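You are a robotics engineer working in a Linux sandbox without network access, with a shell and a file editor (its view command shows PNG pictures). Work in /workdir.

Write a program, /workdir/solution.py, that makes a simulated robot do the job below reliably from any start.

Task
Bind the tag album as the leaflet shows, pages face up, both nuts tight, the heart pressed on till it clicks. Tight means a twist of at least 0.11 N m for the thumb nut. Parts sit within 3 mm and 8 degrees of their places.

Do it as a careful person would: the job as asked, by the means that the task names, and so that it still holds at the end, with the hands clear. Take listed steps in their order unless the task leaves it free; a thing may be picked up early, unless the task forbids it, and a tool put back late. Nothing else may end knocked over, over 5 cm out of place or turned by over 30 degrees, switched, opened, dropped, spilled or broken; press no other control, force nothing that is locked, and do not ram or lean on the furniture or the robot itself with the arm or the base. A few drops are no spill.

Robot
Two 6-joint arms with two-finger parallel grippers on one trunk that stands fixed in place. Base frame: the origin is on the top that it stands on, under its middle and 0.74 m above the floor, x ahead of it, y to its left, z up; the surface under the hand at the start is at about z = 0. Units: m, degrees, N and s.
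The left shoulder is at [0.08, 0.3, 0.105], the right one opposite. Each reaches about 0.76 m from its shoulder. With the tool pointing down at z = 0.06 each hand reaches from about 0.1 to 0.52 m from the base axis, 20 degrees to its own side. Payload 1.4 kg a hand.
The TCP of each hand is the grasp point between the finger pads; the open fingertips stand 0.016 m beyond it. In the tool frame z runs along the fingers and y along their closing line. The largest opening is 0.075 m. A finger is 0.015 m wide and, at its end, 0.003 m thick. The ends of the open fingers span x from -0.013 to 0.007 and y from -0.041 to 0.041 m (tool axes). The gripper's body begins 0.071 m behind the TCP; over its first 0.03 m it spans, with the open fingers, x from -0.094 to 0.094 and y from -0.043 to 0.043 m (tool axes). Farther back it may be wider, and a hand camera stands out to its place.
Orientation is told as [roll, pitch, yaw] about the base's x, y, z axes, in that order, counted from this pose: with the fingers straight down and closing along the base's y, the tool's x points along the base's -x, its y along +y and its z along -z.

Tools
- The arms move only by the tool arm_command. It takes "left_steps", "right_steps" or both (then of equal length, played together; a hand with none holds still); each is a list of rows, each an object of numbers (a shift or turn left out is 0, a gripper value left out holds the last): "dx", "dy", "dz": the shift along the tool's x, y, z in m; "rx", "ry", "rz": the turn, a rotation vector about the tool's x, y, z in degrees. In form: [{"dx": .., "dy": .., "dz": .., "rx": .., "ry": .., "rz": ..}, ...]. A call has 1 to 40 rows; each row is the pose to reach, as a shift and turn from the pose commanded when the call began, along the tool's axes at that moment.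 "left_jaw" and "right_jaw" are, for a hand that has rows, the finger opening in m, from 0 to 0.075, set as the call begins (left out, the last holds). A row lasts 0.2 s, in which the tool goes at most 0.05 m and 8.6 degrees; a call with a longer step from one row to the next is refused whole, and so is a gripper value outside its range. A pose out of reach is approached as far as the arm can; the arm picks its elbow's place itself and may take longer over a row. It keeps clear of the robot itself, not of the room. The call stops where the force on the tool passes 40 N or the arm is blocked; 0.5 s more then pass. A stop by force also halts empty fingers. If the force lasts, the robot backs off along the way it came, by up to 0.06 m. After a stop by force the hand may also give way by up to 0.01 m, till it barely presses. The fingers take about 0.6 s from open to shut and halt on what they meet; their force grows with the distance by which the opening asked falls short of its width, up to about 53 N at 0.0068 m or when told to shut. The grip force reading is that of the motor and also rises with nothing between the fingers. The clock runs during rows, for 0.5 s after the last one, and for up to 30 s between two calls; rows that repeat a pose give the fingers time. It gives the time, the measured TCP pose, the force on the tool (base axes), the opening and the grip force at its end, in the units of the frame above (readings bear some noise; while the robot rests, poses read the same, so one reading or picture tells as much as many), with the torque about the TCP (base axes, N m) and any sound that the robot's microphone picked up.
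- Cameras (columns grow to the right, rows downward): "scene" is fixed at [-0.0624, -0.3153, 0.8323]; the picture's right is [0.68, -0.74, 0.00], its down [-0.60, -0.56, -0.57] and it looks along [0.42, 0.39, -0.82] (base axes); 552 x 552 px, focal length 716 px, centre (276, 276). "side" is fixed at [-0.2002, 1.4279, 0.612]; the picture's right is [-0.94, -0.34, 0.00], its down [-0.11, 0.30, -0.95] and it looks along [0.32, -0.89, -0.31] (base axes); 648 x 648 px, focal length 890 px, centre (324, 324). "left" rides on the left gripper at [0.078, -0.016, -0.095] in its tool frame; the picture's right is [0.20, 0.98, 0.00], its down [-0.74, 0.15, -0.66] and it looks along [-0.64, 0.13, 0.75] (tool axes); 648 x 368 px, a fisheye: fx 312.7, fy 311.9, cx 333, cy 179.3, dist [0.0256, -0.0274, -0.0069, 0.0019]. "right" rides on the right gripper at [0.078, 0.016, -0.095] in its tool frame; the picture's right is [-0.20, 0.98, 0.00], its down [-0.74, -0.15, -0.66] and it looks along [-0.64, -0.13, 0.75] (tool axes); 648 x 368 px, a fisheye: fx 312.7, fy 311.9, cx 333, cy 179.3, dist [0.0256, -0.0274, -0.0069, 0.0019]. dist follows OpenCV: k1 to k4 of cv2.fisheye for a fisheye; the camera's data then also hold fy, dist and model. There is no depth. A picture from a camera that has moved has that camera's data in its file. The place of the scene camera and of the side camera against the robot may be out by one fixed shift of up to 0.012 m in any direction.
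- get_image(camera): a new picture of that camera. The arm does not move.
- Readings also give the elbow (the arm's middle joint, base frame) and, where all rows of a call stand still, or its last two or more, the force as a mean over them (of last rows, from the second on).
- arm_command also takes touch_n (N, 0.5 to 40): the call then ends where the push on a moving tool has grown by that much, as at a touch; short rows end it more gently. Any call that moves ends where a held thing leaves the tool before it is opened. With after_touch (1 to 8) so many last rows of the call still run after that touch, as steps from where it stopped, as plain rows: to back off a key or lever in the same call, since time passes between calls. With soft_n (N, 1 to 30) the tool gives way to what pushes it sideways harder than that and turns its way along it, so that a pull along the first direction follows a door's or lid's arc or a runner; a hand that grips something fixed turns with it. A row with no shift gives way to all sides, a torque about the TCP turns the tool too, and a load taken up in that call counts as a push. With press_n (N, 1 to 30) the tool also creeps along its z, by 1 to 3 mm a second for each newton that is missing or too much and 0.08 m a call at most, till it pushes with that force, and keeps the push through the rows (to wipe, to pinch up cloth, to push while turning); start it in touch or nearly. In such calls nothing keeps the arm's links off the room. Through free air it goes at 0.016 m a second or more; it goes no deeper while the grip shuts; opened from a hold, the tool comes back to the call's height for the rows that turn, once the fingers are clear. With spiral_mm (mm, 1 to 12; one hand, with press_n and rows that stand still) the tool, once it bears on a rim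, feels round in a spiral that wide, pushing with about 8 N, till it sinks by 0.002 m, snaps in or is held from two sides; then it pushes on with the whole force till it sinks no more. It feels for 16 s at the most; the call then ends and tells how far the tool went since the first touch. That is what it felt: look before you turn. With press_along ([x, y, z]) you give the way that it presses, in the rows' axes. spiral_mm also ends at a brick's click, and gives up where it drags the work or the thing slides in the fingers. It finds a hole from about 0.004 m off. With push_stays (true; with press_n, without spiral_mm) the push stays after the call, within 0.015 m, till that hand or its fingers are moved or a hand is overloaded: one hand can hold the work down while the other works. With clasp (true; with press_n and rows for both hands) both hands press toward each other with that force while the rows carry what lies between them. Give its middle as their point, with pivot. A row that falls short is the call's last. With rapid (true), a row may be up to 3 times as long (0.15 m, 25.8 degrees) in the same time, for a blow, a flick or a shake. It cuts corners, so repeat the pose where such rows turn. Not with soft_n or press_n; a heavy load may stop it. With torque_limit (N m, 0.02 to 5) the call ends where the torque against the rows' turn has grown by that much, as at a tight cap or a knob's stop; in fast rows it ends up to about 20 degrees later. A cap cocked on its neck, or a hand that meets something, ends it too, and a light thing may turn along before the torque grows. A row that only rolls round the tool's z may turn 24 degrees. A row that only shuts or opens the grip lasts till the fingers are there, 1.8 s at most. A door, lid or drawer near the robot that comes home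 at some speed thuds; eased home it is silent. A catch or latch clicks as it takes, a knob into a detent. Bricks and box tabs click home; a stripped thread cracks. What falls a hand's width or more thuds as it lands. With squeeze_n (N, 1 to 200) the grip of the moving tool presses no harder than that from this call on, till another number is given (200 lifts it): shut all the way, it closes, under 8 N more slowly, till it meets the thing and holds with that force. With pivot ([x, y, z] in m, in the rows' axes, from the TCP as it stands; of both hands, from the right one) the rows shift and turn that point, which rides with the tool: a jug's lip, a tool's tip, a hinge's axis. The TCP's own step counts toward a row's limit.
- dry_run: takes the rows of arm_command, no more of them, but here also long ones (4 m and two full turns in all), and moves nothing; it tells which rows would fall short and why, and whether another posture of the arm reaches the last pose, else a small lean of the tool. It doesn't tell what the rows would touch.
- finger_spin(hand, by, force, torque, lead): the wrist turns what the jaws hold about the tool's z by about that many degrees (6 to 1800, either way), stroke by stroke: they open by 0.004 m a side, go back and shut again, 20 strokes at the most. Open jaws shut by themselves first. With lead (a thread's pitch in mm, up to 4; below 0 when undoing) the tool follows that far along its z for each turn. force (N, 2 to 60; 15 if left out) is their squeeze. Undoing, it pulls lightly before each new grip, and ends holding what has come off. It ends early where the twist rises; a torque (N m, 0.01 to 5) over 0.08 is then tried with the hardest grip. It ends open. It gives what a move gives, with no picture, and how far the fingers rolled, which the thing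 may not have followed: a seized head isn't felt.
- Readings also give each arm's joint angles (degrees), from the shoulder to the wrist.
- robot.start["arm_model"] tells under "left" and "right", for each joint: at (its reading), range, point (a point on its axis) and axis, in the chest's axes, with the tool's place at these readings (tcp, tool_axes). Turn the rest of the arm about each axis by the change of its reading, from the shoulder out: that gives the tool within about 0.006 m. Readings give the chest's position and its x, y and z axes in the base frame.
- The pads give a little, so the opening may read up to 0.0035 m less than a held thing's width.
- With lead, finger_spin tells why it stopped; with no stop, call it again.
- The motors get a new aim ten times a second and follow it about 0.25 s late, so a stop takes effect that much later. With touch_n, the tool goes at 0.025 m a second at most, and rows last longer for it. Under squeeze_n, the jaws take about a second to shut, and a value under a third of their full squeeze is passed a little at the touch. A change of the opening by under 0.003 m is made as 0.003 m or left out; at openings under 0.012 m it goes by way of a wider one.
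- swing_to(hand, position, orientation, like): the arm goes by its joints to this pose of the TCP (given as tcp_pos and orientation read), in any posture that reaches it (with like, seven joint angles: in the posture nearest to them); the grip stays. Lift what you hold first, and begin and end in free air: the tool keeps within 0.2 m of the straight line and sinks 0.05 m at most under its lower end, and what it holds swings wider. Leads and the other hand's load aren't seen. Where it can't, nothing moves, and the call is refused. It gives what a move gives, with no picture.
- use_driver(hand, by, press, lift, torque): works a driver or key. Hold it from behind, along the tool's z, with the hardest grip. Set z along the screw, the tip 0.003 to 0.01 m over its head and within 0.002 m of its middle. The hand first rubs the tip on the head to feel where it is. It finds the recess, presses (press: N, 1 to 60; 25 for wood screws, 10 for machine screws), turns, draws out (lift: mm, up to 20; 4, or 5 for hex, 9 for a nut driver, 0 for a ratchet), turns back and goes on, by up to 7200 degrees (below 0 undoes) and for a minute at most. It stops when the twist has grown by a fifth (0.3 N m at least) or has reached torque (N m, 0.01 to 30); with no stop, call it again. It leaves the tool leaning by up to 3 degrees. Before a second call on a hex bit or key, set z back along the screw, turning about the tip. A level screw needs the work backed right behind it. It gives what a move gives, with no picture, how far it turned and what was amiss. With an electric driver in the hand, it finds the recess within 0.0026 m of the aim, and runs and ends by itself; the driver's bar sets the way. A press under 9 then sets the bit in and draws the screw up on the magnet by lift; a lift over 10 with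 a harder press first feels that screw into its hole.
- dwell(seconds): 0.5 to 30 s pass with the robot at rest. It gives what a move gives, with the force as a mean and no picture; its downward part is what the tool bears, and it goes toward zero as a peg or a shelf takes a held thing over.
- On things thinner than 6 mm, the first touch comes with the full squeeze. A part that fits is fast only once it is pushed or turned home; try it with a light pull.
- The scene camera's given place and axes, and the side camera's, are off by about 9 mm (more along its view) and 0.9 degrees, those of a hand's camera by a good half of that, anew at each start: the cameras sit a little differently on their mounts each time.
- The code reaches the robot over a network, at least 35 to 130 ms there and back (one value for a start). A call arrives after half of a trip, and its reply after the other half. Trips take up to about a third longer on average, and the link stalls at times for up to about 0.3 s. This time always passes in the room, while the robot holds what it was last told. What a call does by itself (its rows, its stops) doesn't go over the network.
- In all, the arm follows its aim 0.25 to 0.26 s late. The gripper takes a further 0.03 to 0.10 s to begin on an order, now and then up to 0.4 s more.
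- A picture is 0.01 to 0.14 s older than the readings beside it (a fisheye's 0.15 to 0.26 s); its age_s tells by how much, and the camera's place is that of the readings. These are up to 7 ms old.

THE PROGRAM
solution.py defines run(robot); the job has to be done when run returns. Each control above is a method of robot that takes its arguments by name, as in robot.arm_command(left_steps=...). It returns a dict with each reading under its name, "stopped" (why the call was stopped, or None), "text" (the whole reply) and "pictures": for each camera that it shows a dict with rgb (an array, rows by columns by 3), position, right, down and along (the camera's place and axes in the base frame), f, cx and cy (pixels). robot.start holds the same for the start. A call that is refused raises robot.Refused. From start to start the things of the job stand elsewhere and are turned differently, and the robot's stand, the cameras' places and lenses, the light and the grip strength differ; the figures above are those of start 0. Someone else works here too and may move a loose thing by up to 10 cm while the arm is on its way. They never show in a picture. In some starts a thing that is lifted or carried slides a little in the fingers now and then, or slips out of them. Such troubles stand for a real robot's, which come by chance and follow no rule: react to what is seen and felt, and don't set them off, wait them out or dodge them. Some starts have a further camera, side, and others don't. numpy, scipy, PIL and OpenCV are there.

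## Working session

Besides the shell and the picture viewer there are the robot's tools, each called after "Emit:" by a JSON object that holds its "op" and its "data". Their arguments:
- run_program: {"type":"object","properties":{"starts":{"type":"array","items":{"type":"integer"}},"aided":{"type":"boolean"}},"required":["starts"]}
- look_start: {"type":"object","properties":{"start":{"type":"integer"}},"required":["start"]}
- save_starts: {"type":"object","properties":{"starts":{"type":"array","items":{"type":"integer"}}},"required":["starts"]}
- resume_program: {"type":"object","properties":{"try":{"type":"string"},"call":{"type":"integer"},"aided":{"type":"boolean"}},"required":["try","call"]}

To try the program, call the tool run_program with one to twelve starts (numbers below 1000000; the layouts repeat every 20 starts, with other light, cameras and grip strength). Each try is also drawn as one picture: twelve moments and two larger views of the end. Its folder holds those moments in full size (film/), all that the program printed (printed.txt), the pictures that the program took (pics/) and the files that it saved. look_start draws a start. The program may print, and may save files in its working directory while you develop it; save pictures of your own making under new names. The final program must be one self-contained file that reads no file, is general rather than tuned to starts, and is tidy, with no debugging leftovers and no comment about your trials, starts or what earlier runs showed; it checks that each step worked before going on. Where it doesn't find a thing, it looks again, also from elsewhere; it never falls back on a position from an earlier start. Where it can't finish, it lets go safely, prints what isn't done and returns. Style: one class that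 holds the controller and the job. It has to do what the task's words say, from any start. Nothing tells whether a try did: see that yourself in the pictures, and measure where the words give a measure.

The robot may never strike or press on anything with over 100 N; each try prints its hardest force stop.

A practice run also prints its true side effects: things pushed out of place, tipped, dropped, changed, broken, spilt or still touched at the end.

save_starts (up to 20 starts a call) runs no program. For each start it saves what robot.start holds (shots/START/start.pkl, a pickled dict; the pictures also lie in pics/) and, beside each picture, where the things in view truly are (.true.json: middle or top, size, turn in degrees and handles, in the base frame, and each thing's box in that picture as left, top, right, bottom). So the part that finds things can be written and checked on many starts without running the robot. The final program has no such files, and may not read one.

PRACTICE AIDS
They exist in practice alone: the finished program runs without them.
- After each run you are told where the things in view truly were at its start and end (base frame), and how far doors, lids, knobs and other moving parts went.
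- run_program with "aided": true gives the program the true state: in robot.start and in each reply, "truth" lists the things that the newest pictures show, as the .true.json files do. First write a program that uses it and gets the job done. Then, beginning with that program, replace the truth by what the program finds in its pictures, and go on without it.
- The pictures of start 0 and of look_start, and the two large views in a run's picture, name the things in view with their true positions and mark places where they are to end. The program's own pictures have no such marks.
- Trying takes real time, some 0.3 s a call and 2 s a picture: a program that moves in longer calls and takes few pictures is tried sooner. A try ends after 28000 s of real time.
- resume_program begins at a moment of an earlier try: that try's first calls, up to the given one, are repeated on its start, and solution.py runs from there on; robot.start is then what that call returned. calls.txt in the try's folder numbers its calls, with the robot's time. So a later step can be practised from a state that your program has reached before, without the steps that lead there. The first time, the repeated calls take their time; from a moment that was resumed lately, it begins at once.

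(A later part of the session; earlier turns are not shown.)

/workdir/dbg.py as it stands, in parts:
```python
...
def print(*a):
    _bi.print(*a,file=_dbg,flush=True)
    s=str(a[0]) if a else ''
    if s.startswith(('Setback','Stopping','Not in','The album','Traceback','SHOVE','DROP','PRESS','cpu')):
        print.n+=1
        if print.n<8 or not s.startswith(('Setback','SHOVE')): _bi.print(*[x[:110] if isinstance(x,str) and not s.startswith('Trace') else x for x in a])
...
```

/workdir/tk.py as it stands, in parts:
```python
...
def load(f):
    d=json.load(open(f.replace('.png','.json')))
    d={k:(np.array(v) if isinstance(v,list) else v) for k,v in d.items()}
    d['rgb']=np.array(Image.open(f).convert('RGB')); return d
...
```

View /workdir/runs/059_start60/film.png

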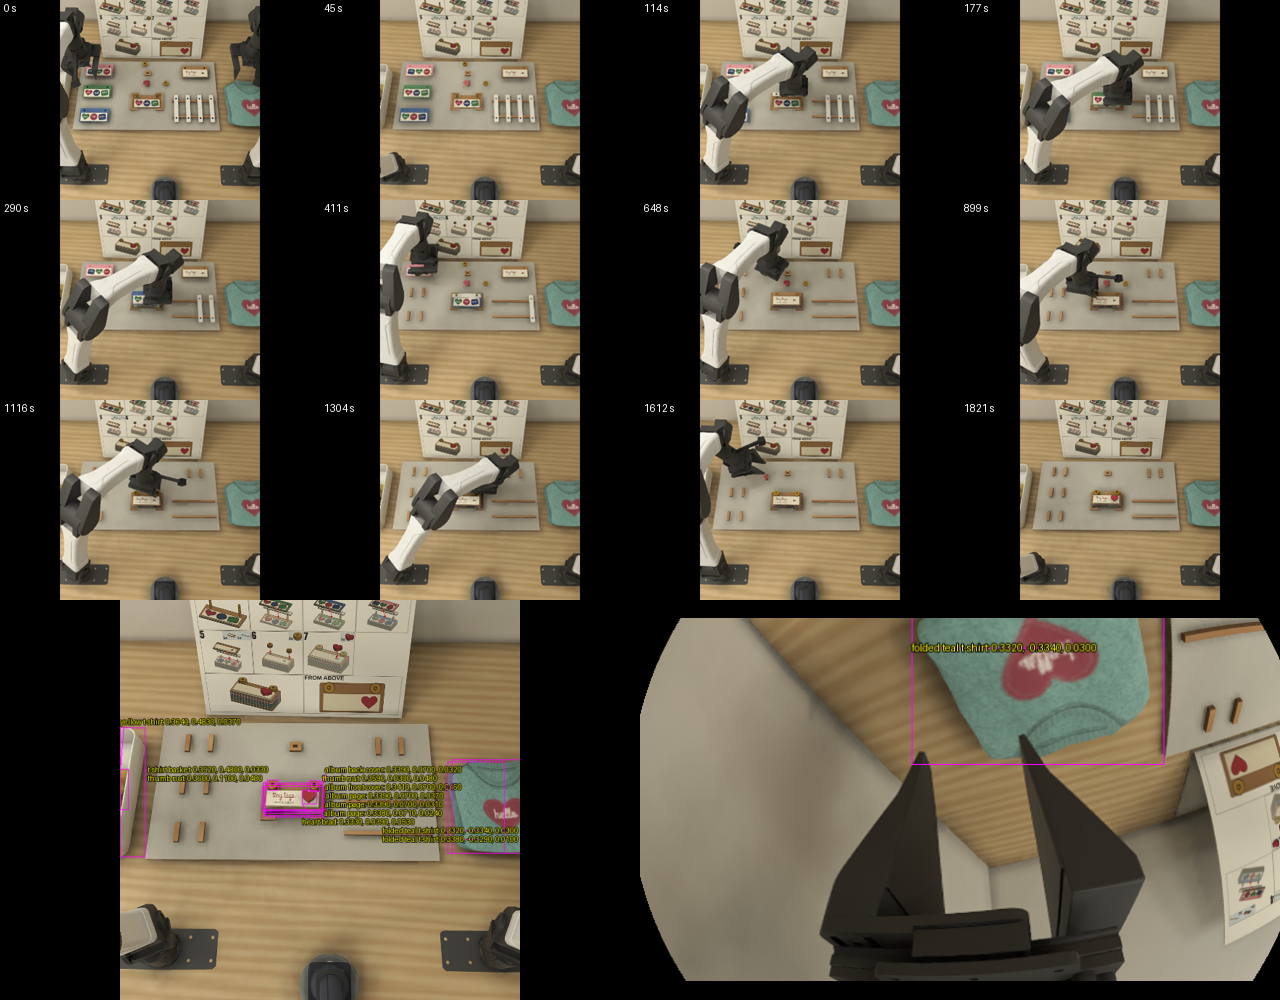

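```bash
cd /workdir; cat al.py raw.py; python al.py 059_start60 683 709
```

```text
# al.py RUN from to : looks with tool and held pose
from devlib import *
import sys,pickle
run=sys.argv[1]; a,z=int(sys.argv[2]),int(sys.argv[3])
C={n:(k,kw,o) for n,k,kw,o in pickle.load(open(f'runs/{run}/calls.pkl','rb'))}
eul=lambda P:Rotation.from_matrix(P[:3,:3]).as_euler('ZYX',degrees=True).round(1)
for e in entries(run):
    if a<=e['n']<=z:
        h=e['held']; o=C[e['n']][2]; p=C[e['n']-1]
        st=p[1].get(e['arm']+'_steps',[{}])[-1]
        print(e['n'],e['arm'][0],'ok' if e['ok'] else 'FAIL','cmd',np.array([st.get(k,0)*1000 for k in('dx','dy','dz')]).round(1),'tool',e['tool'][:3,3].round(1),'d',(e['tool']-e['pred'])[:3,3].round(1),'op %.1f'%e['opening'],
          '' if h is None or e['poses'][h] is None else 'held %d %s %s'%(h,e['poses'][h][:3,3].round(1),eul(e['poses'][h])),
          [(t['centre'],t['tilt']) for t in (o.get('truth') or []) if len(sys.argv)>4 and any(w in t['name'] for w in sys.argv[4:]) and t['centre'][2]>.025])
# raw.py RUN n n ...: raw pictures of looks
from devlib import *
import sys
run=sys.argv[1]; E={e['n']:e for e in entries(run)}; o=[]
for n in [n for n in map(int,sys.argv[2:]) if n in E]:
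    c=getview(run,E[n]).rgb.copy(); cv2.putText(c,str(n),(5,20),0,.7,(255,0,0),2); o.append(c)
sheet(o,2)
683 l ok cmd [-0.4 -0.2 24.7] tool [75.2 79.3 23.3] d [-0.2  0.8 -0.2] op 42.0  []
686 l ok cmd [ -0.4   0.4 -22.6] tool [76.1 78.5 44.6] d [ 0.1 -0.3 -0. ] op 26.8 held 15 [76.6 85.9 26.1] [-94.1  26.1  -0.1] []
688 l ok cmd [-115.7 -112.7  -32.7] tool [-44.8 -30.4  76.1] d [-0.3 -0.  -0.3] op 26.8 held 15 [-43.4 -30.3  56.2] [0.  0.2 0.2] []
690 l ok cmd [ 5.8 -0.2 10.6] tool [-45.4 -30.8  65.4] d [0.2 0.3 0.4] op 26.8 held 15 [-43.9 -30.7  45.5] [-0.6  0.1  0.2] []
692 l ok cmd [ 3.9 -0.2  7.6] tool [-44.3 -31.2  58.3] d [0.4 0.2 0. ] op 26.8 held 15 [-42.7 -31.1  38.4] [-1.1 -0.3  0.2] []
708 l ok cmd [-18.6   0.4 -31.6] tool [-44.2 -30.9  90. ] d [-1.5 -0.9 -2.2] op 39.2  []
```

```bash
cd /workdir; python - <<'P'
import pickle,numpy as np
for run,a in (('059_start60',690),):
    for n,k,kw,o in pickle.load(open(f'runs/{run}/calls.pkl','rb')):
        if n>=a and k=='arm_command':
            arm='left' if 'left_steps' in kw else 'right'; st=kw[arm+'_steps']
            print(n,len(st),{k:v for k,v in kw.items() if 'steps' not in k},np.round([st[-1][k]*1000 for k in('dx','dy','dz')],1),o[arm+'_tcp_pos'],o[arm+'_orientation'],o[arm+'_force'],o[arm+'_gripper_width'],o.get('heard'))
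P
python raw.py 059_start60 690 692 708
```

```text
691 20 {} [ 3.9 -0.2  7.6] [0.3284, 0.0375, 0.0709] [-1.1, -26.6, 0.8] [-0.1, 1.2, -0.2] 0.0268 None
693 3 {'squeeze_n': 55, 'left_jaw': 0.0} [0. 0. 0.] [0.3283, 0.0374, 0.0709] [-1.1, -26.6, 0.8] [-0.1, 1.0, 0.0] 0.0264 None
694 13 {} [1.3 0.1 2.7] [0.3287, 0.0378, 0.0705] [-1.1, -26.8, 1.1] [0.4, -0.8, 2.6] 0.0264 None
695 13 {} [1.3 0.1 2.7] [0.3294, 0.0382, 0.0703] [-1.4, -27.0, 1.2] [0.6, -1.3, 2.9] 0.0264 None
696 13 {} [1.3 0.1 2.7] [0.3293, 0.038, 0.0701] [-1.6, -27.2, 1.2] [-0.2, -0.6, 5.2] 0.0264 None
697 13 {} [1.3 0.1 2.7] [0.3294, 0.0381, 0.0698] [-1.6, -27.4, 1.0] [-1.5, 1.2, 4.7] 0.0264 None
698 13 {} [1.3 0.1 2.7] [0.3296, 0.0383, 0.0698] [-1.7, -27.5, 1.1] [-0.8, 0.8, 6.9] 0.0264 None
699 13 {} [1.3 0.1 2.7] [0.3296, 0.0383, 0.0696] [-1.9, -27.8, 1.1] [-1.0, 0.1, 8.6] 0.0264 None
700 13 {} [1.3 0.1 2.7] [0.3299, 0.0384, 0.0694] [-2.0, -28.1, 0.9] [-2.4, 3.2, 8.7] 0.0264 None
701 13 {} [1.3 0.1 2.7] [0.33, 0.0383, 0.0691] [-2.1, -28.2, 1.0] [-2.6, 1.8, 11.5] 0.0264 None
702 13 {} [1.3 0.1 2.7] [0.3299, 0.0381, 0.0689] [-2.0, -28.5, 1.0] [-3.0, 1.1, 12.9] 0.0264 None
703 13 {} [1.3 0.1 2.7] [0.33, 0.0383, 0.0685] [-2.1, -28.8, 0.9] [-4.6, 2.0, 13.6] 0.0264 None
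704 13 {} [1.3 0.1 2.7] [0.3296, 0.0384, 0.0673] [-2.0, -28.9, 0.8] [-6.2, 1.8, 13.7] 0.0264 snap
705 9 {} [-14.6  -0.6 -29.6] [0.3309, 0.0388, 0.0738] [-1.9, -27.8, 1.3] [-1.1, 2.7, -0.8] 0.0264 None
706 4 {'left_jaw': 0.039} [0. 0. 0.] [0.33, 0.0384, 0.0709] [-1.2, -27.0, 1.0] [0.0, 1.2, -1.6] 0.0392 None
707 18 {} [-18.6   0.4 -31.6] [0.3304, 0.0393, 0.1046] [-1.1, -26.8, 0.9] [-0.3, 0.7, -0.4] 0.0392 None
709 30 {} [ 21.7 350.2 -85. ] [0.2702, 0.3906, 0.1651] [-0.2, -12.3, 15.1] [0.5, -0.7, -0.2] 0.0392 None
```

View /workdir/v/a.png

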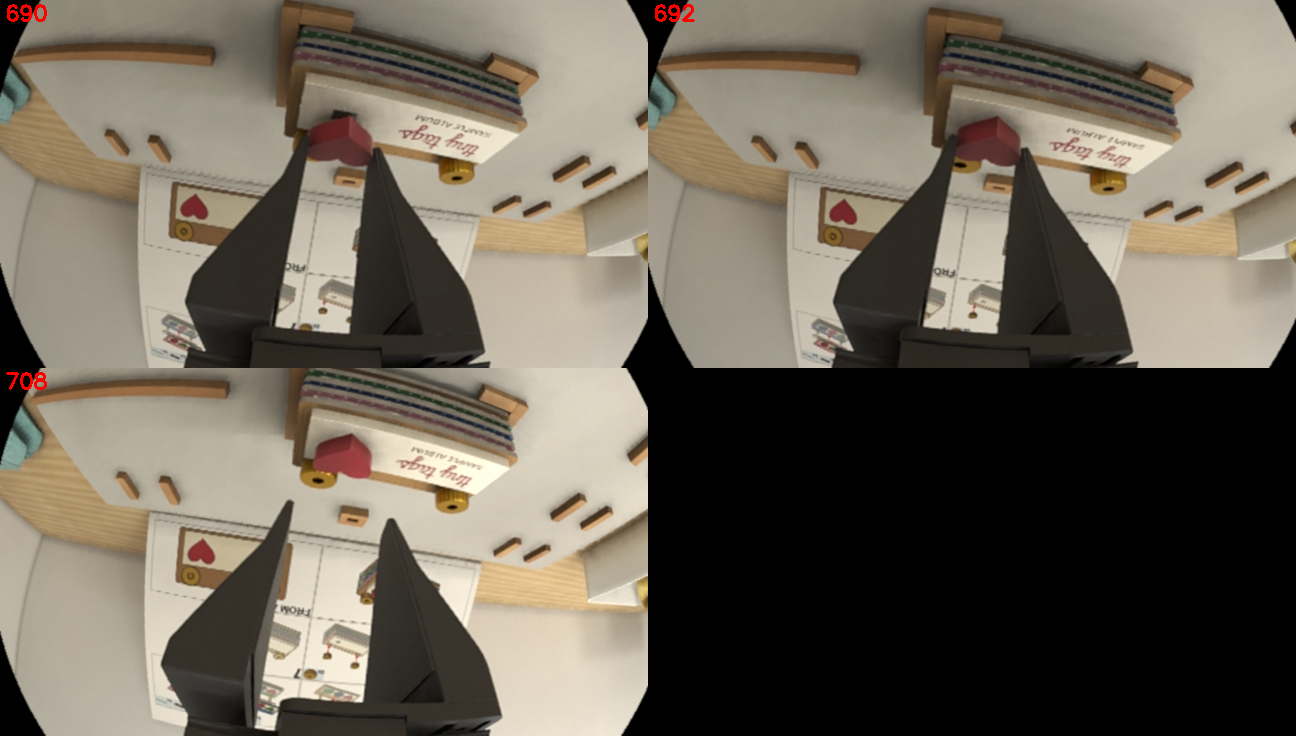

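```bash
cd /workdir; cat > z4.py <<'P'
import pickle,numpy as np,glob,sys
for run in sorted(sum((glob.glob(f'runs/{p}_*') for p in sys.argv[1:]),[])):
    try: C=[c for c in pickle.load(open(run+'/calls.pkl','rb')) if c[1]=='arm_command']
    except Exception: continue
    for i,(n,k,kw,o) in enumerate(C):
        if o.get('heard') and 'snap' in o['heard']:
            arm='left' if 'left_steps' in kw else 'right'
            j=max(m for m in range(i) if C[m][2].get(arm+'_jaw')==0)
            z=lambda m:C[m][3][arm+'_tcp_pos'][2]*1000; z0=z(j)
            print(run[5:],arm[0],'steps',i-j,'F %.0f'%o[arm+'_force'][2],'dz',[round(z(m)-z0,1) for m in range(i-1,min(i+4,len(C)-2))],'F',[C[m][3][arm+'_force'][2] for m in range(i+1,min(i+4,len(C)-2))],'dxy',np.round((np.array(C[i+1][3][arm+'_tcp_pos'])-C[j][3][arm+'_tcp_pos'])[:2]*1000,1),o[arm+'_orientation'][1])
P
python z4.py 051 059
```

```text
051_start45 r steps 14 F 15 dz [-2.9, -3.7, 1.1, 1.2] F [-0.6, -0.5] dxy [0.7 0.9] -16.9
051_start49 l steps 8 F 17 dz [-2.7, -3.7, 0.0, -0.6, 35.0] F [-4.0, -0.7, -1.2] dxy [1.5 0. ] 27.2
051_start52 l steps 8 F 16 dz [-1.6, -2.5, -0.7, -1.0] F [-1.3, -1.6] dxy [ 1.3 -0.6] -27.9
051_start55 r steps 9 F 14 dz [-2.5, -3.5, 0.6, -1.2] F [-0.6, -0.1] dxy [0.5 0.7] -16.2
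051_start57 r steps 10 F 13 dz [-1.5, -2.8, 0.4, -0.6] F [-1.7, -1.1] dxy [-0.3 -0.1] -14.3
051_start59 l steps 8 F 15 dz [-2.3, -3.5, -0.4, 0.3] F [0.3, -1.1] dxy [0.6 1. ] -1.3
051_start61 l steps 8 F 13 dz [-1.6, -2.9, -0.1, -1.6] F [-1.1, 0.5] dxy [0.5 0.6] 2.0
051_start62 l steps 6 F 14 dz [-1.3, -2.6, -0.5, -0.5] F [-1.7, 0.1] dxy [0.4 0. ] -11.6
051_start64 l steps 11 F 15 dz [-22.5, -23.7, -14.4, 15.7] F [0.1, 0.1] dxy [ 1.5 -0.9] 2.9
051_start66 r steps 11 F 16 dz [-2.9, -3.4, 1.4, 1.1] F [-2.5, -1.0] dxy [ 1.5 -0.2] -29.4
051_start67 r steps 12 F 14 dz [-2.6, -3.8, 1.0, 0.8] F [-2.2, -1.1] dxy [ 0.7 -0.3] -28.3
051_start71 r steps 17 F 15 dz [-3.7, -4.7, -0.4, -0.5] F [-0.6, -0.7] dxy [ 1.5 -0.1] -28.5
059_start56 l steps 11 F 14 dz [-2.7, -3.5, -0.5, -0.5] F [-1.4, -0.5] dxy [0.5 0.3] -1.7
059_start58 r steps 11 F 13 dz [-2.2, -3.0, -0.7, -0.6] F [-1.4, 0.3] dxy [ 0.5 -0.3] -4.2
059_start60 l steps 11 F 14 dz [-2.4, -3.6, 2.9, 0.0] F [-0.8, -1.6] dxy [2.6 1.4] -28.9
059_start63 l steps 9 F 13 dz [-1.5, -2.5, 0.3, 0.2] F [-1.0, -0.8] dxy [1.6 1. ] -29.7
059_start65 r steps 12 F 13 dz [-2.1, -3.3, -0.1, 0.3] F [-0.9, -0.3] dxy [0.7 0.2] -15.1
059_start68 r steps 10 F 14 dz [-2.8, -3.6, -1.3, -1.4] F [-1.2, -0.7] dxy [ 1.3 -0.5] -27.1
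059_start69 l steps 8 F 15 dz [-2.3, -3.5, -0.3, -0.7, 35.4] F [-2.9, -1.4, -0.2] dxy [1.9 0.4] 27.1
059_start70 l steps 10 F 13 dz [-2.6, -3.1, -1.0, -1.2] F [-2.1, -1.0] dxy [1.2 0.9] -14.1
059_start72 l steps 7 F 14 dz [-1.8, -2.8, -1.1, -1.1] F [-0.8, 0.0] dxy [ 1.4 -0.1] -27.9
059_start73 l steps 10 F 15 dz [-2.2, -3.1, -0.2, 0.9] F [-0.5, 0.4] dxy [1.  0.1] -28.7
059_start74 r steps 15 F 14 dz [-3.1, -4.1, -0.7, -1.6] F [-2.9, -0.2] dxy [1.1 0.4] -13.2
059_start75 r steps 8 F 12 dz [-1.1, -2.4, 0.5, -1.4] F [-1.6, 0.2] dxy [ 0.6 -0.6] -15.5
```

```bash
cd /workdir; cat > z5.py <<'P'
import pickle,numpy as np,sys
run,a,z=sys.argv[1],int(sys.argv[2]),int(sys.argv[3])
for n,k,kw,o in pickle.load(open(f'runs/{run}/calls.pkl','rb')):
    if a<=n<=z and k=='arm_command':
        arm='left' if 'left_steps' in kw else 'right'; st=kw[arm+'_steps']
        print(n,arm[0],len(st),{k:v for k,v in kw.items() if 'steps' not in k},np.round([st[-1][k]*1000 for k in('dx','dy','dz')],1),o[arm+'_tcp_pos'],o[arm+'_orientation'],o[arm+'_force'],o[arm+'_gripper_width'],o.get('heard'),(o['stopped'] or '')[:40])
P
python z5.py 059_start60 540 553;  python z5.py 059_start60 566 577; python al.py 059_start60 540 580; python raw.py 059_start60 545 554 569 578; grep -c "LAYBY" runs/05[19]_*/debug.txt | tr '\n' ' '; grep -h -A1 "LAYBY" runs/05[19]_*/debug.txt | cut -c1-100
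```

```text
540 l 14 {} [-0.7 -0.8  0.3] [0.4076, 0.065, 0.0374] [19.9, 18.0, -83.8] [-0.7, 1.3, -0.4] 0.0428 None 
542 l 14 {} [-0.7 -0.4  0.6] [0.4076, 0.0652, 0.037] [19.8, 17.9, -83.3] [0.2, 0.8, 0.4] 0.0428 None 
543 l 6 {'squeeze_n': 15, 'left_jaw': 0.0} [-0.  0.  0.] [0.4079, 0.0639, 0.036] [19.7, 17.4, -83.2] [-0.1, -0.9, 1.5] 0.024 None 
544 l 18 {} [  6.2   7.6 -19.2] [0.4067, 0.0632, 0.0547] [19.1, 17.0, -83.1] [-1.1, 0.9, 0.0] 0.024 None 
546 l 40 {} [88.9 20.  41.2] [0.3818, 0.113, 0.094] [9.8, 4.8, -22.7] [3.9, -2.0, 0.7] 0.024 None 
547 l 14 {} [-0.2 -0.2  0.7] [0.3811, 0.1134, 0.0954] [9.5, 4.8, -22.4] [-0.3, -0.5, 0.2] 0.024 None 
548 l 38 {'touch_n': 6} [-29.8  50.9  68.4] [0.3818, 0.1128, 0.0956] [9.5, 4.7, -22.1] [0.8, -0.5, -0.2] 0.024 None stopped in row 3 (left hand): the force 
549 l 4 {'left_jaw': 0.039} [0. 0. 0.] [0.3813, 0.1135, 0.0948] [9.5, 4.8, -21.8] [0.0, -0.5, 0.1] 0.0388 None 
550 l 18 {} [  3.5   6.5 -33.5] [0.3808, 0.1139, 0.0952] [9.6, 5.0, -21.8] [-0.8, 0.2, 0.0] 0.0388 None 
553 l 21 {'left_jaw': np.float64(0.043)} [-28.   42.4  40.6] [0.422, 0.1504, 0.0613] [0.0, -0.7, -43.5] [-0.5, 0.3, -0.7] 0.0428 None 
567 l 6 {'squeeze_n': 15, 'left_jaw': 0.0} [-0.  0. -0.] [0.4535, 0.1031, 0.0358] [-18.5, -6.6, 88.2] [0.1, -0.2, 0.0] 0.0236 None 
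568 l 18 {} [ -2.8  -7.3 -20.9] [0.453, 0.1041, 0.0564] [-18.3, -6.6, 88.3] [-1.2, -0.2, -0.5] 0.0236 None 
570 l 40 {} [-57.8   5.8  11. ] [0.4533, 0.1621, 0.053] [-18.5, -6.6, -39.6] [-2.5, 0.3, -0.8] 0.0236 None 
571 l 2 {} [-0. -0.  0.] [0.4534, 0.162, 0.0531] [-18.5, -6.7, -39.6] [-0.4, 0.2, -0.2] 0.0236 None 
572 l 9 {'touch_n': 6} [ 2.1  5.  14.9] [0.4533, 0.1622, 0.0529] [-18.5, -6.6, -39.6] [-1.3, -0.4, -0.8] 0.0236 None stopped in row 3 (left hand): the force 
573 l 4 {'left_jaw': 0.039} [-0.  0.  0.] [0.4534, 0.1622, 0.0529] [-18.5, -6.6, -39.6] [0.3, 0.1, 0.0] 0.0388 None 
574 l 18 {} [ -4.  -10.8 -33.1] [0.4537, 0.1622, 0.0873] [-18.4, -6.7, -39.6] [0.0, -0.2, -0.1] 0.0388 None 
577 l 26 {'left_jaw': np.float64(0.043)} [-2.7  4.3 28.3] [0.4543, 0.1552, 0.0589] [0.0, 0.0, 1.1] [-0.8, 0.4, -0.4] 0.0428 None 
541 l ok cmd [-0.7 -0.8  0.3] tool [37.1 -4.  25.2] d [-0.  -0.2  0.1] op 42.8  []
545 l ok cmd [  6.2   7.6 -19.2] tool [35.9 -7.  42.1] d [-0.2 -0.8 -0.3] op 24.0 held 15 [45.4 -3.1 23.8] [132.7  26.    0.9] []
554 l ok cmd [-28.   42.4  40.6] tool [50.4 80.3 50.3] d [ 0.1 -0.   0.4] op 42.8  []
557 l ok cmd [ 17.   -0.4 -34.5] tool [ 36.6  91.4 123.6] d [ 0.   0.2 -0.1] op 74.8  []
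564 l ok cmd [ 0. -0.  0.] tool [81.1 32.1 50.5] d [ 0.3 -0.6 -0.1] op 42.0  []
566 l ok cmd [ 2.8  8.8 23.7] tool [79.6 33.1 23.7] d [-0.1  0.5 -0.1] op 42.0  []
569 l ok cmd [ -2.8  -7.3 -20.9] tool [79.2 33.5 45.2] d [-0.3 -0.1  0.1] op 23.6 held 15 [89.1 33.  26.1] [127.8  26.    0.1] []
578 l ok cmd [-2.7  4.3 28.3] tool [82.2 85.6 47.7] d [0.4 0.2 0.2] op 42.8  []
runs/051_start45/debug.txt:1 runs/051_start49/debug.txt:1 runs/051_start52/debug.txt:1 runs/051_start55/debug.txt:2 runs/051_start57/debug.txt:0 runs/051_start59/debug.txt:1 runs/051_start61/debug.txt:0 runs/051_start62/debug.txt:1 runs/051_start64/debug.txt:1 runs/051_start66/debug.txt:1 runs/051_start67/debug.txt:2 runs/051_start71/debug.txt:1 runs/059_start56/debug.txt:0 runs/059_start58/debug.txt:0 runs/059_start60/debug.txt:5 runs/059_start63/debug.txt:3 runs/059_start65/debug.txt:1 runs/059_start68/debug.txt:1 runs/059_start69/debug.txt:1 runs/059_start70/debug.txt:1 runs/059_start72/debug.txt:0 runs/059_start73/debug.txt:0 runs/059_start74/debug.txt:0 runs/059_start75/debug.txt:0 LAYBY 298 blue page [  5. 200.   8.] 0.0
TAKE 304 blue page left 72 [ 0.  0. 15.] [-90.   0.   0.] ()
--
LAYBY 165 blue page [-95. 200.   8.] 89.99999999999999
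TAKE 175 blue page left 72 [  0.  -40.9  14.9] [-90.  12.   0.] ()
--
LAYBY 274 front cover [ -65. -125.    8.] 89.99999999999999
TAKE 280 front cover left 72 [ 0.  0. 15.] [-90.   0.   0.] ()
--
LAYBY 419 front cover [ -65. -125.    8.] 89.99999999999999
TAKE 426 front cover left 72 [-0.   5.7 15.8] [-90. -24.  -0.] ()
--
LAYBY 622 thumb nut [  75. -115.    0.] 0.0
TAKE 628 thumb nut right 36 [ 0.  0. 20.] [-60.   0.   0.] ()
--
LAYBY 544 heart [ 45.  -85.    5.3] 45.00000000000001
TAKE 551 heart left 44 [ 5.  0. 19.] [-0.  0.  0.] ()
--
LAYBY 539 heart [ 75.  -85.    5.3] 45.00000000000001
TAKE 545 heart left 44 [ 1.9  0.  19.8] [ -0. -13.   0.] ()
--
LAYBY 176 blue page [-95. 200.   8.] 89.99999999999999
TAKE 186 blue page left 72 [  0.  -40.9  14.9] [-90.  12.   0.] ()
--
LAYBY 741 heart [ 75.  -85.    5.3] -45.00000000000001
TAKE 747 heart right 44 [-1.1 -0.  19.7] [  0. -26.  -0.] ()
--
LAYBY 505 thumb nut [ 75. -85.   0.] 0.0
   [507 arm_command] stopped in row 3 (left hand): the force on the tool changed by as much as was a
--
LAYBY 657 heart [ 45.  -85.    5.3] -45.00000000000001
TAKE 663 heart right 44 [-1.1 -0.  19.7] [  0. -26.  -0.] ()
--
LAYBY 391 thumb nut [ 75. -85.   0.] 0.0
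TAKE 397 thumb nut left 36 [ 0.  0. 20.] [-150.    0.    0.] ()
--
LAYBY 545 heart [45.  85.   5.3] -45.00000000000001
   [548 arm_command] stopped in row 3 (left hand): the force on the tool changed by as much as was a
--
LAYBY 569 heart [75.  85.   5.3] 0.0
   [572 arm_command] stopped in row 3 (left hand): the force on the tool changed by as much as was a
--
LAYBY 595 heart [75.   87.   12.12] -89.99999999999999
TAKE 602 heart right 43 [-6.1 -0.  14.7] [180.  43.   0.] ()
--
LAYBY 656 heart [75.   83.   12.12] 89.99999999999999
TAKE 663 heart left 43 [-6.9  0.  11.7] [  0. -59.   0.] ()
--
LAYBY 670 heart [75.   86.    5.31] -89.99999999999999
  search 677 heart (array([76.49, 86.19,  5.3 ]), -95, 0, 'rest', 0)
--
LAYBY 381 thumb nut [ 45. -85.   0.] -89.99999999999999
   [383 arm_command] stopped in row 3 (right hand): the force on the tool changed by as much as was 
--
LAYBY 410 thumb nut [ 45. -85.   0.] -89.99999999999999
   [412 arm_command] stopped in row 4 (right hand): the force on the tool changed by as much as was 
--
LAYBY 558 heart [75.  85.   5.3] 0.0
TAKE 564 heart left 43 [-1.1  0.  19.7] [  0. -26.   0.] ()
--
LAYBY 273 blue page [  5. 200.   8.] 0.0
TAKE 279 blue page left 72 [ 0.  0. 15.] [-90.   0.   0.] ()
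--
LAYBY 583 heart [ 75.  -85.    5.3] 0.0
TAKE 589 heart right 43 [-1.1  0.  19.7] [  0. -26.   0.] ()
--
LAYBY 171 blue page [-95. 200.   8.] 89.99999999999999
TAKE 181 blue page left 72 [  0.  -40.9  14.9] [-90.  12.   0.] ()
--
LAYBY 79 green page [  5. 200.   8.] 0.0
TAKE 85 green page left 72 [ 0.  0. 15.] [-90.   0.   0.] ()
```

View /workdir/v/a.png

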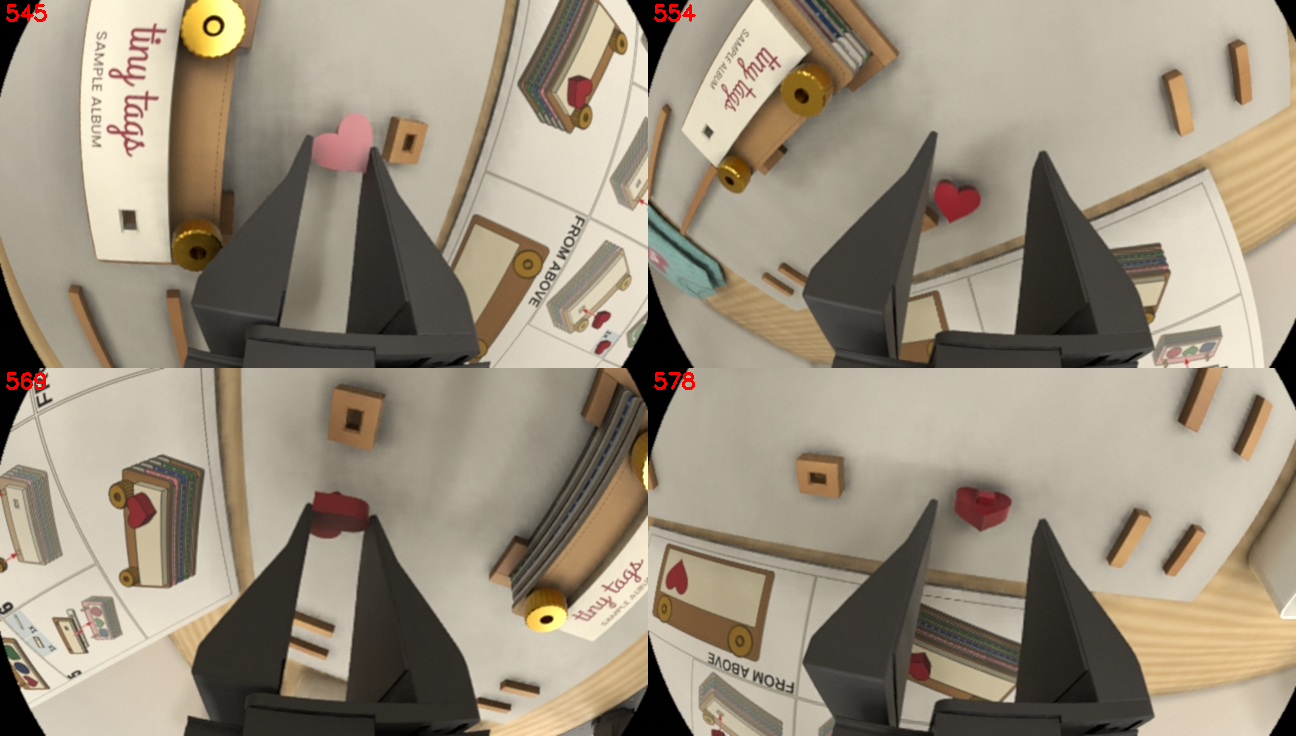

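```bash
cd /workdir; python - <<'P'
import pickle,numpy as np
np.set_printoptions(precision=1,suppress=True,linewidth=200)
for n,k,kw,o in pickle.load(open('runs/059_start60/calls.pkl','rb')):
    if 523<=n<=531 and k=='dry_run': print(n,o['text'][:200])
    if n in (544,546,547,548,549,550): 
        print(n,o['left_joint angles'],' / '.join(l for l in o['text'].split('\n') if not l.startswith(('left_','right_','chest'))))
    if n==546: print(np.array([list(s.values()) for s in kw['left_steps']])[::3]*[1000,1000,1000,1,1,1])
P
```

```text
524 every row is in reach
525 every row is in reach
526 every row is in reach
527 every row is in reach
528 every row is in reach
529 every row is in reach
530 every row is in reach
531 every row is in reach
544 [47.5, 43.3, 0.0, 67.6, 71.3, 115.2, -38.1] t: 1325.6 / left joints allow a turn about the tool's z of: [80.0, -160.0]
546 [32.9, 40.2, 0.0, 58.9, 87.4, 98.8, 10.2] t: 1329.9 / left hand out of reach, approached as far as the arm can: row 17 (row 17: joint 4 at its end (1 is at the shoulder); short by 0.002 m and 4.0 degrees) / left joints allow a turn about the tool's z of: [130.0, -110.0]
[[   0.2    0.2   -0.7   -0.    -0.    -0. ]
 [   4.4    1.5   -5.7    0.6   -0.1   -1.9]
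 [  15.3   -0.9   -5.     3.5   -0.2  -10.4]
 [  32.    -2.1  -13.7    7.7    0.2  -23. ]
 [  48.4   -4.8  -22.8   13.1    1.4  -39.1]
 [  61.4   -7.9  -30.3   19.2    4.1  -57.6]
 [  68.3  -10.8  -30.    25.8    8.5  -77.6]
 [  72.4   -9.4  -27.5   32.3   14.7  -97.7]
 [  75.9   -3.1  -22.6   38.6   22.7 -116.7]
 [  79.8    5.5  -13.2   44.2   32.  -133.5]
 [  82.6   12.     5.8   48.9   41.8 -147.2]
 [  86.2   17.3   23.5   52.4   50.9 -157.2]
 [  90.8   22.1   32.7   54.7   57.8 -163.5]
 [  88.9   20.    41.2   54.9   58.5 -164.2]]
547 [32.7, 40.0, 0.0, 58.8, 87.6, 98.5, 10.4] t: 1333.3 / left joints allow a turn about the tool's z of: [130.0, -110.0]
548 [32.7, 40.1, 0.0, 58.7, 87.6, 98.5, 10.7] t: 1334.4 / left joints allow a turn about the tool's z of: [130.0, -110.0] / stopped in row 3 (left hand): the force on the tool changed by as much as was asked; the commanded pose now lies on the row's line, as far along as the tool got
549 [32.6, 40.1, 0.0, 58.9, 87.5, 98.5, 10.9] t: 1336.0 / left joints allow a turn about the tool's z of: [130.0, -110.0]
550 [32.6, 40.1, 0.0, 58.9, 87.7, 98.5, 10.9] t: 1336.9 / left hand out of reach, approached as far as the arm can: row 2 (row 2: joint 4 at its end (1 is at the shoulder); short by 0.011 m and 0.0 degrees) / left joints allow a turn about the tool's z of: [130.0, -110.0]
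```

```bash
cd /workdir; cat > z6.py <<'P'
import pickle,numpy as np,glob,sys,re
for run in sorted(sum((glob.glob(f'runs/{p}_*') for p in sys.argv[1:]),[])):
    try: C=pickle.load(open(run+'/calls.pkl','rb'))
    except Exception: continue
    for n,k,kw,o in C:
        if k!='arm_command': continue
        L=[l for l in o['text'].split('\n') if not l.startswith(('left_','right_','chest','t:','left joints allow','right joints allow','heard')) and 'held thing left' not in l and 'changed by as much' not in l]
        if L:
            st=kw.get('left_steps') or kw['right_steps']; print(run[5:],n,len(st),bool(o['stopped']),' / '.join(L)[:230].replace('approached as far as the arm can','').replace('(1 is at the shoulder)',''))
P
python z6.py 044 048 051 054 055 058 059 | head -70
```

```text
044_start22 3 21 False the right forearm leant on something, up to 10 N
044_start22 4 26 False the right forearm leant on something, up to 7 N
044_start22 6 19 False the right forearm leant on something, up to 8 N
044_start22 8 25 False the right forearm leant on something, up to 7 N
044_start22 9 31 False the right forearm leant on something, up to 5 N
044_start22 23 32 False the right forearm leant on something, up to 4 N
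044_start22 25 16 False the right forearm leant on something, up to 4 N
044_start22 27 14 False the right forearm leant on something, up to 5 N
044_start22 29 19 False the right forearm leant on something, up to 4 N
044_start22 33 18 False the right forearm leant on something, up to 4 N
044_start22 36 18 False the right forearm leant on something, up to 4 N
044_start22 40 25 False the right forearm leant on something, up to 4 N
044_start22 42 18 False the right forearm leant on something, up to 4 N
044_start22 45 18 False the right forearm leant on something, up to 4 N
044_start22 47 31 False the right forearm leant on something, up to 4 N
044_start22 49 15 False the right forearm leant on something, up to 4 N
044_start22 51 19 False the right forearm leant on something, up to 4 N
044_start22 53 20 False the right forearm leant on something, up to 4 N
044_start22 55 20 False the right forearm leant on something, up to 4 N
044_start22 62 35 False the right forearm leant on something, up to 4 N
044_start22 69 33 False the right forearm leant on something, up to 4 N
044_start22 71 16 False the right forearm leant on something, up to 4 N
044_start22 75 20 False the right forearm leant on something, up to 4 N
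044_start22 79 20 False the right forearm leant on something, up to 4 N
044_start22 104 18 False the right forearm leant on something, up to 4 N
044_start22 111 15 False the right forearm leant on something, up to 4 N
044_start22 113 19 False the right forearm leant on something, up to 4 N
044_start22 137 33 False the right forearm leant on something, up to 4 N
044_start22 139 16 False the right forearm leant on something, up to 4 N
044_start22 141 14 False the right forearm leant on something, up to 4 N
044_start22 143 19 False the right forearm leant on something, up to 4 N
044_start22 145 20 False the right forearm leant on something, up to 4 N
044_start22 149 20 False the right forearm leant on something, up to 4 N
044_start22 151 14 False the right forearm leant on something, up to 4 N
044_start22 158 26 False the right forearm leant on something, up to 4 N
044_start22 167 15 False the right forearm leant on something, up to 5 N
044_start22 169 19 False the right forearm leant on something, up to 4 N
044_start22 173 15 False the right forearm leant on something, up to 4 N
044_start22 189 16 False the right forearm leant on something, up to 4 N
044_start22 191 14 False the right forearm leant on something, up to 4 N
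044_start22 195 14 False the right forearm leant on something, up to 4 N
044_start22 197 14 False the right forearm leant on something, up to 4 N
044_start22 201 20 False the right forearm leant on something, up to 4 N
044_start22 203 20 False the right forearm leant on something, up to 4 N
044_start22 205 20 False the right forearm leant on something, up to 4 N
044_start22 214 25 False the right forearm leant on something, up to 5 N
044_start22 219 18 False the right forearm leant on something, up to 4 N
044_start22 527 32 False the right forearm leant on something, up to 6 N
044_start22 536 30 False the right forearm leant on something, up to 7 N
044_start22 538 15 False the right forearm leant on something, up to 6 N
044_start22 539 19 False the right forearm leant on something, up to 7 N
044_start22 541 20 False the right forearm leant on something, up to 6 N
044_start22 543 19 False the right forearm leant on something, up to 6 N
044_start22 545 17 False the right forearm leant on something, up to 6 N
044_start22 547 27 False the right forearm leant on something, up to 6 N
044_start22 552 29 False the right forearm leant on something, up to 5 N
044_start22 553 27 False the right forearm leant on something, up to 6 N
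044_start22 555 27 False the right forearm leant on something, up to 6 N
044_start22 560 29 False the right forearm leant on something, up to 5 N
044_start22 561 26 False the right forearm leant on something, up to 6 N
044_start22 563 26 False the right forearm leant on something, up to 6 N
044_start22 564 30 False the right forearm leant on something, up to 4 N
044_start22 568 29 False the right forearm leant on something, up to 5 N
044_start22 569 27 False the right forearm leant on something, up to 6 N
044_start22 571 27 False the right forearm leant on something, up to 6 N
044_start22 576 29 False the right forearm leant on something, up to 6 N
044_start22 577 27 False the right forearm leant on something, up to 7 N
044_start22 579 27 False the right forearm leant on something, up to 7 N
044_start22 580 30 False the right forearm leant on something, up to 4 N
044_start22 584 29 False the right forearm leant on something, up to 6 NTraceback (most recent call last):
  File "/workdir/z6.py", line 9, in <module>
    st=kw.get('left_steps') or kw['right_steps']; print(run[5:],n,len(st),bool(o['stopped']),' / '.join(L)[:230].replace('approached as far as the arm can','').replace('(1 is at the shoulder)',''))
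                                                  ~~~~~^^^^^^^^^^^^^^^^^^^^^^^^^^^^^^^^^^^^^^^^^^^^^^^^^^^^^^^^^^^^^^^^^^^^^^^^^^^^^^^^^^^^^^^^^^^^^^^^^^^^^^^^^^^^^^^^^^^^^^^^^^^^^^^^^^^^^^^^^^^^^^
BrokenPipeError: [Errno 32] Broken pipe
```

```bash
cd /workdir; python z6.py 048 051 054 055 058 059 > /tmp/z6.txt; grep leant /tmp/z6.txt | awk '{print $1}' | uniq -c; grep leant /tmp/z6.txt | head -20; grep -v leant /tmp/z6.txt | wc -l; grep -v leant /tmp/z6.txt | cut -c1-190 | head -60
```

```text
     64 048_start22
     21 048_start42
      1 051_start59
    182 051_start62
      5 054_start42
048_start22 3 21 False the right forearm leant on something, up to 10 N
048_start22 4 26 False the right forearm leant on something, up to 5 N
048_start22 6 19 False the right forearm leant on something, up to 6 N
048_start22 8 25 False the right forearm leant on something, up to 6 N
048_start22 13 35 False the right forearm leant on something, up to 5 N
048_start22 16 31 False the right forearm leant on something, up to 5 N
048_start22 18 18 False the right forearm leant on something, up to 6 N
048_start22 20 6 False the right forearm leant on something, up to 4 N
048_start22 21 18 False the right forearm leant on something, up to 4 N
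048_start22 23 33 False the right forearm leant on something, up to 6 N
048_start22 25 16 False the right forearm leant on something, up to 6 N
048_start22 27 19 False the right forearm leant on something, up to 6 N
048_start22 29 20 False the right forearm leant on something, up to 6 N
048_start22 31 19 False the right forearm leant on something, up to 5 N
048_start22 33 20 False the right forearm leant on something, up to 5 N
048_start22 35 18 False the right forearm leant on something, up to 5 N
048_start22 38 18 False the right forearm leant on something, up to 5 N
048_start22 42 25 False the right forearm leant on something, up to 6 N
048_start22 44 18 False the right forearm leant on something, up to 6 N
048_start22 47 18 False the right forearm leant on something, up to 6 N
45
048_start44 603 13 True stops so far: 1, the hardest at 42 N / stopped in row 3 (left hand): the force on the tool passed its limit at 42 N (the readings are from after the stop); the comman
048_start44 604 2 False stops so far: 1, the hardest at 42 N
048_start44 605 4 False stops so far: 1, the hardest at 42 N
048_start44 606 18 False stops so far: 1, the hardest at 42 N
048_start44 610 40 False stops so far: 1, the hardest at 42 N
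048_start44 611 12 False stops so far: 1, the hardest at 42 N
048_start44 613 17 False stops so far: 1, the hardest at 42 N
048_start44 614 13 False stops so far: 1, the hardest at 42 N
048_start44 615 13 False stops so far: 1, the hardest at 42 N
048_start44 616 13 False stops so far: 1, the hardest at 42 N
048_start44 617 13 False stops so far: 1, the hardest at 42 N
048_start44 618 13 False stops so far: 1, the hardest at 42 N
048_start44 619 13 False stops so far: 1, the hardest at 42 N
048_start44 620 13 False stops so far: 1, the hardest at 42 N
048_start44 621 13 False stops so far: 1, the hardest at 42 N
048_start44 622 13 False stops so far: 1, the hardest at 42 N
048_start44 623 8 False stops so far: 1, the hardest at 42 N
048_start44 624 20 False stops so far: 1, the hardest at 42 N
048_start44 625 3 False stops so far: 1, the hardest at 42 N
048_start44 627 28 False stops so far: 1, the hardest at 42 N
048_start47 133 18 False left hand out of reach, : row 3 (row 3: joint 4 at its end ; short by 0.006 m and 0.0 degrees)
051_start52 122 18 False left hand out of reach, : row 5 (row 5: joint 4 at its end ; short by 0.005 m and 0.0 degrees)
051_start64 614 13 True stops so far: 1, the hardest at 42 N / stopped in row 3 (left hand): the force on the tool passed its limit at 42 N (the readings are from after the stop); the comman
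051_start64 615 2 False stops so far: 1, the hardest at 42 N
051_start64 616 4 False stops so far: 1, the hardest at 42 N
051_start64 617 18 False stops so far: 1, the hardest at 42 N
051_start64 621 40 False stops so far: 1, the hardest at 42 N
051_start64 622 12 False stops so far: 1, the hardest at 42 N
051_start64 624 17 False stops so far: 1, the hardest at 42 N
051_start64 625 13 False stops so far: 1, the hardest at 42 N
051_start64 626 13 False stops so far: 1, the hardest at 42 N
051_start64 627 13 False stops so far: 1, the hardest at 42 N
051_start64 628 13 False stops so far: 1, the hardest at 42 N
051_start64 629 13 False stops so far: 1, the hardest at 42 N
051_start64 630 13 False stops so far: 1, the hardest at 42 N
051_start64 631 13 False stops so far: 1, the hardest at 42 N
051_start64 632 13 False stops so far: 1, the hardest at 42 N
051_start64 633 13 False stops so far: 1, the hardest at 42 N
051_start64 634 13 False stops so far: 1, the hardest at 42 N
051_start64 635 8 False stops so far: 1, the hardest at 42 N
051_start64 636 20 False stops so far: 1, the hardest at 42 N
051_start64 637 3 False stops so far: 1, the hardest at 42 N
051_start64 639 28 False stops so far: 1, the hardest at 42 N
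059_start60 546 40 False left hand out of reach, : row 17 (row 17: joint 4 at its end ; short by 0.002 m and 4.0 degrees)
059_start60 550 18 False left hand out of reach, : row 2 (row 2: joint 4 at its end ; short by 0.011 m and 0.0 degrees)
```

```bash
cd /workdir; grep -E "start59|054_start42" /tmp/z6.txt; grep start62 /tmp/z6.txt | head -12; python z5.py 051_start62 1 16; python - <<'P'
from PIL import Image
import numpy as np,glob
fs=sorted(glob.glob('runs/051_start62/film/*')); print(fs)
import os; print(os.listdir('shots/2/pics'))
P
for r in runs/0[0-4]*; do [ -f $r/calls.pkl ] && grep -c -a "leant on" $r/calls.pkl | grep -v '^0' | sed "s|^|$r |"; done
```

```text
051_start59 6 20 False the right forearm leant on something, up to 5 N
054_start42 3 21 False the right forearm leant on something, up to 7 N
054_start42 4 26 False the right forearm leant on something, up to 7 N
054_start42 6 19 False the right forearm leant on something, up to 7 N
054_start42 8 25 False the right forearm leant on something, up to 7 N
054_start42 9 31 False the right forearm leant on something, up to 5 N
051_start62 3 21 False the right forearm leant on something, up to 8 N
051_start62 4 26 False the right forearm leant on something, up to 7 N
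051_start62 6 19 False the right forearm leant on something, up to 8 N
051_start62 8 25 False the right forearm leant on something, up to 8 N
051_start62 9 31 False the right forearm leant on something, up to 5 N
051_start62 16 31 False the right forearm leant on something, up to 4 N
051_start62 18 18 False the right forearm leant on something, up to 5 N
051_start62 21 18 False the right forearm leant on something, up to 5 N
051_start62 23 33 False the right forearm leant on something, up to 5 N
051_start62 25 15 False the right forearm leant on something, up to 5 N
051_start62 27 19 False the right forearm leant on something, up to 5 N
051_start62 29 20 False the right forearm leant on something, up to 5 N
1 l 28 {'left_jaw': 0.075} [ 97.3 -47.  -36.7] [0.3004, 0.2501, 0.1502] [0.1, -6.0, -69.9] [-0.4, 0.8, -0.7] 0.075 None 
3 r 21 {} [128.5 -93.5 -42.2] [0.2888, -0.3619, 0.1617] [6.3, -14.0, -7.1] [5.8, 11.3, -0.6] 0.0741 None 
4 l 26 {'left_jaw': 0.075} [19.8 -7.1 13.1] [0.2866, 0.2644, 0.1352] [-0.1, 0.2, -8.7] [0.3, 0.0, 0.3] 0.075 None 
6 l 19 {'left_jaw': 0.075} [   1.7 -117.4    0.2] [0.2672, 0.1489, 0.1345] [-0.1, 0.1, -36.1] [0.4, -0.3, -0.3] 0.075 None 
8 l 25 {} [139.8 196.4 -30.3] [0.2704, 0.3898, 0.1644] [0.0, -11.9, 14.8] [0.9, -0.2, -0.2] 0.075 None 
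9 r 31 {'right_jaw': 0.075} [ 75.8 361.9  48.6] [0.302, -0.0242, 0.1016] [-0.9, -2.7, 47.5] [-0.7, 0.0, -0.3] 0.075 None 
11 r 20 {'right_jaw': 0.075} [ 13.1 104.7 -35.7] [0.2142, 0.036, 0.1342] [-0.2, -25.0, 65.4] [0.1, -0.9, -0.1] 0.075 None 
13 r 35 {} [ 317.1 -228.6 -181. ] [0.2884, -0.3618, 0.1671] [6.4, -15.4, -7.2] [5.6, 11.5, 1.9] 0.0739 None 
16 l 31 {'left_jaw': np.float64(0.032)} [ 165.1 -303.1   70.2] [0.2068, 0.0597, 0.0623] [-0.7, 2.5, -2.2] [-0.1, -0.3, -0.8] 0.0322 None 
['runs/051_start62/film/00_0s.png', 'runs/051_start62/film/01_40s.png', 'runs/051_start62/film/02_88s.png', 'runs/051_start62/film/03_142s.png', 'runs/051_start62/film/04_208s.png', 'runs/051_start62/film/05_297s.png', 'runs/051_start62/film/06_466s.png', 'runs/051_start62/film/07_655s.png', 'runs/051_start62/film/08_860s.png', 'runs/051_start62/film/09_1010s.png', 'runs/051_start62/film/10_1184s.png', 'runs/051_start62/film/11_1355s.png']
['000_scene.png', '000_left.json', '000_left.png', '000_side.true.json', '000_scene.json', '000_scene.true.json', '000_right.true.json', '000_right.png', '000_left.true.json', '000_side.json', '000_right.json', '000_side.png']
runs/033_start2 194
runs/036_start2 444
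runs/044_start22 180
runs/044_start39 6
runs/048_start22 128
runs/048_start42 42
```

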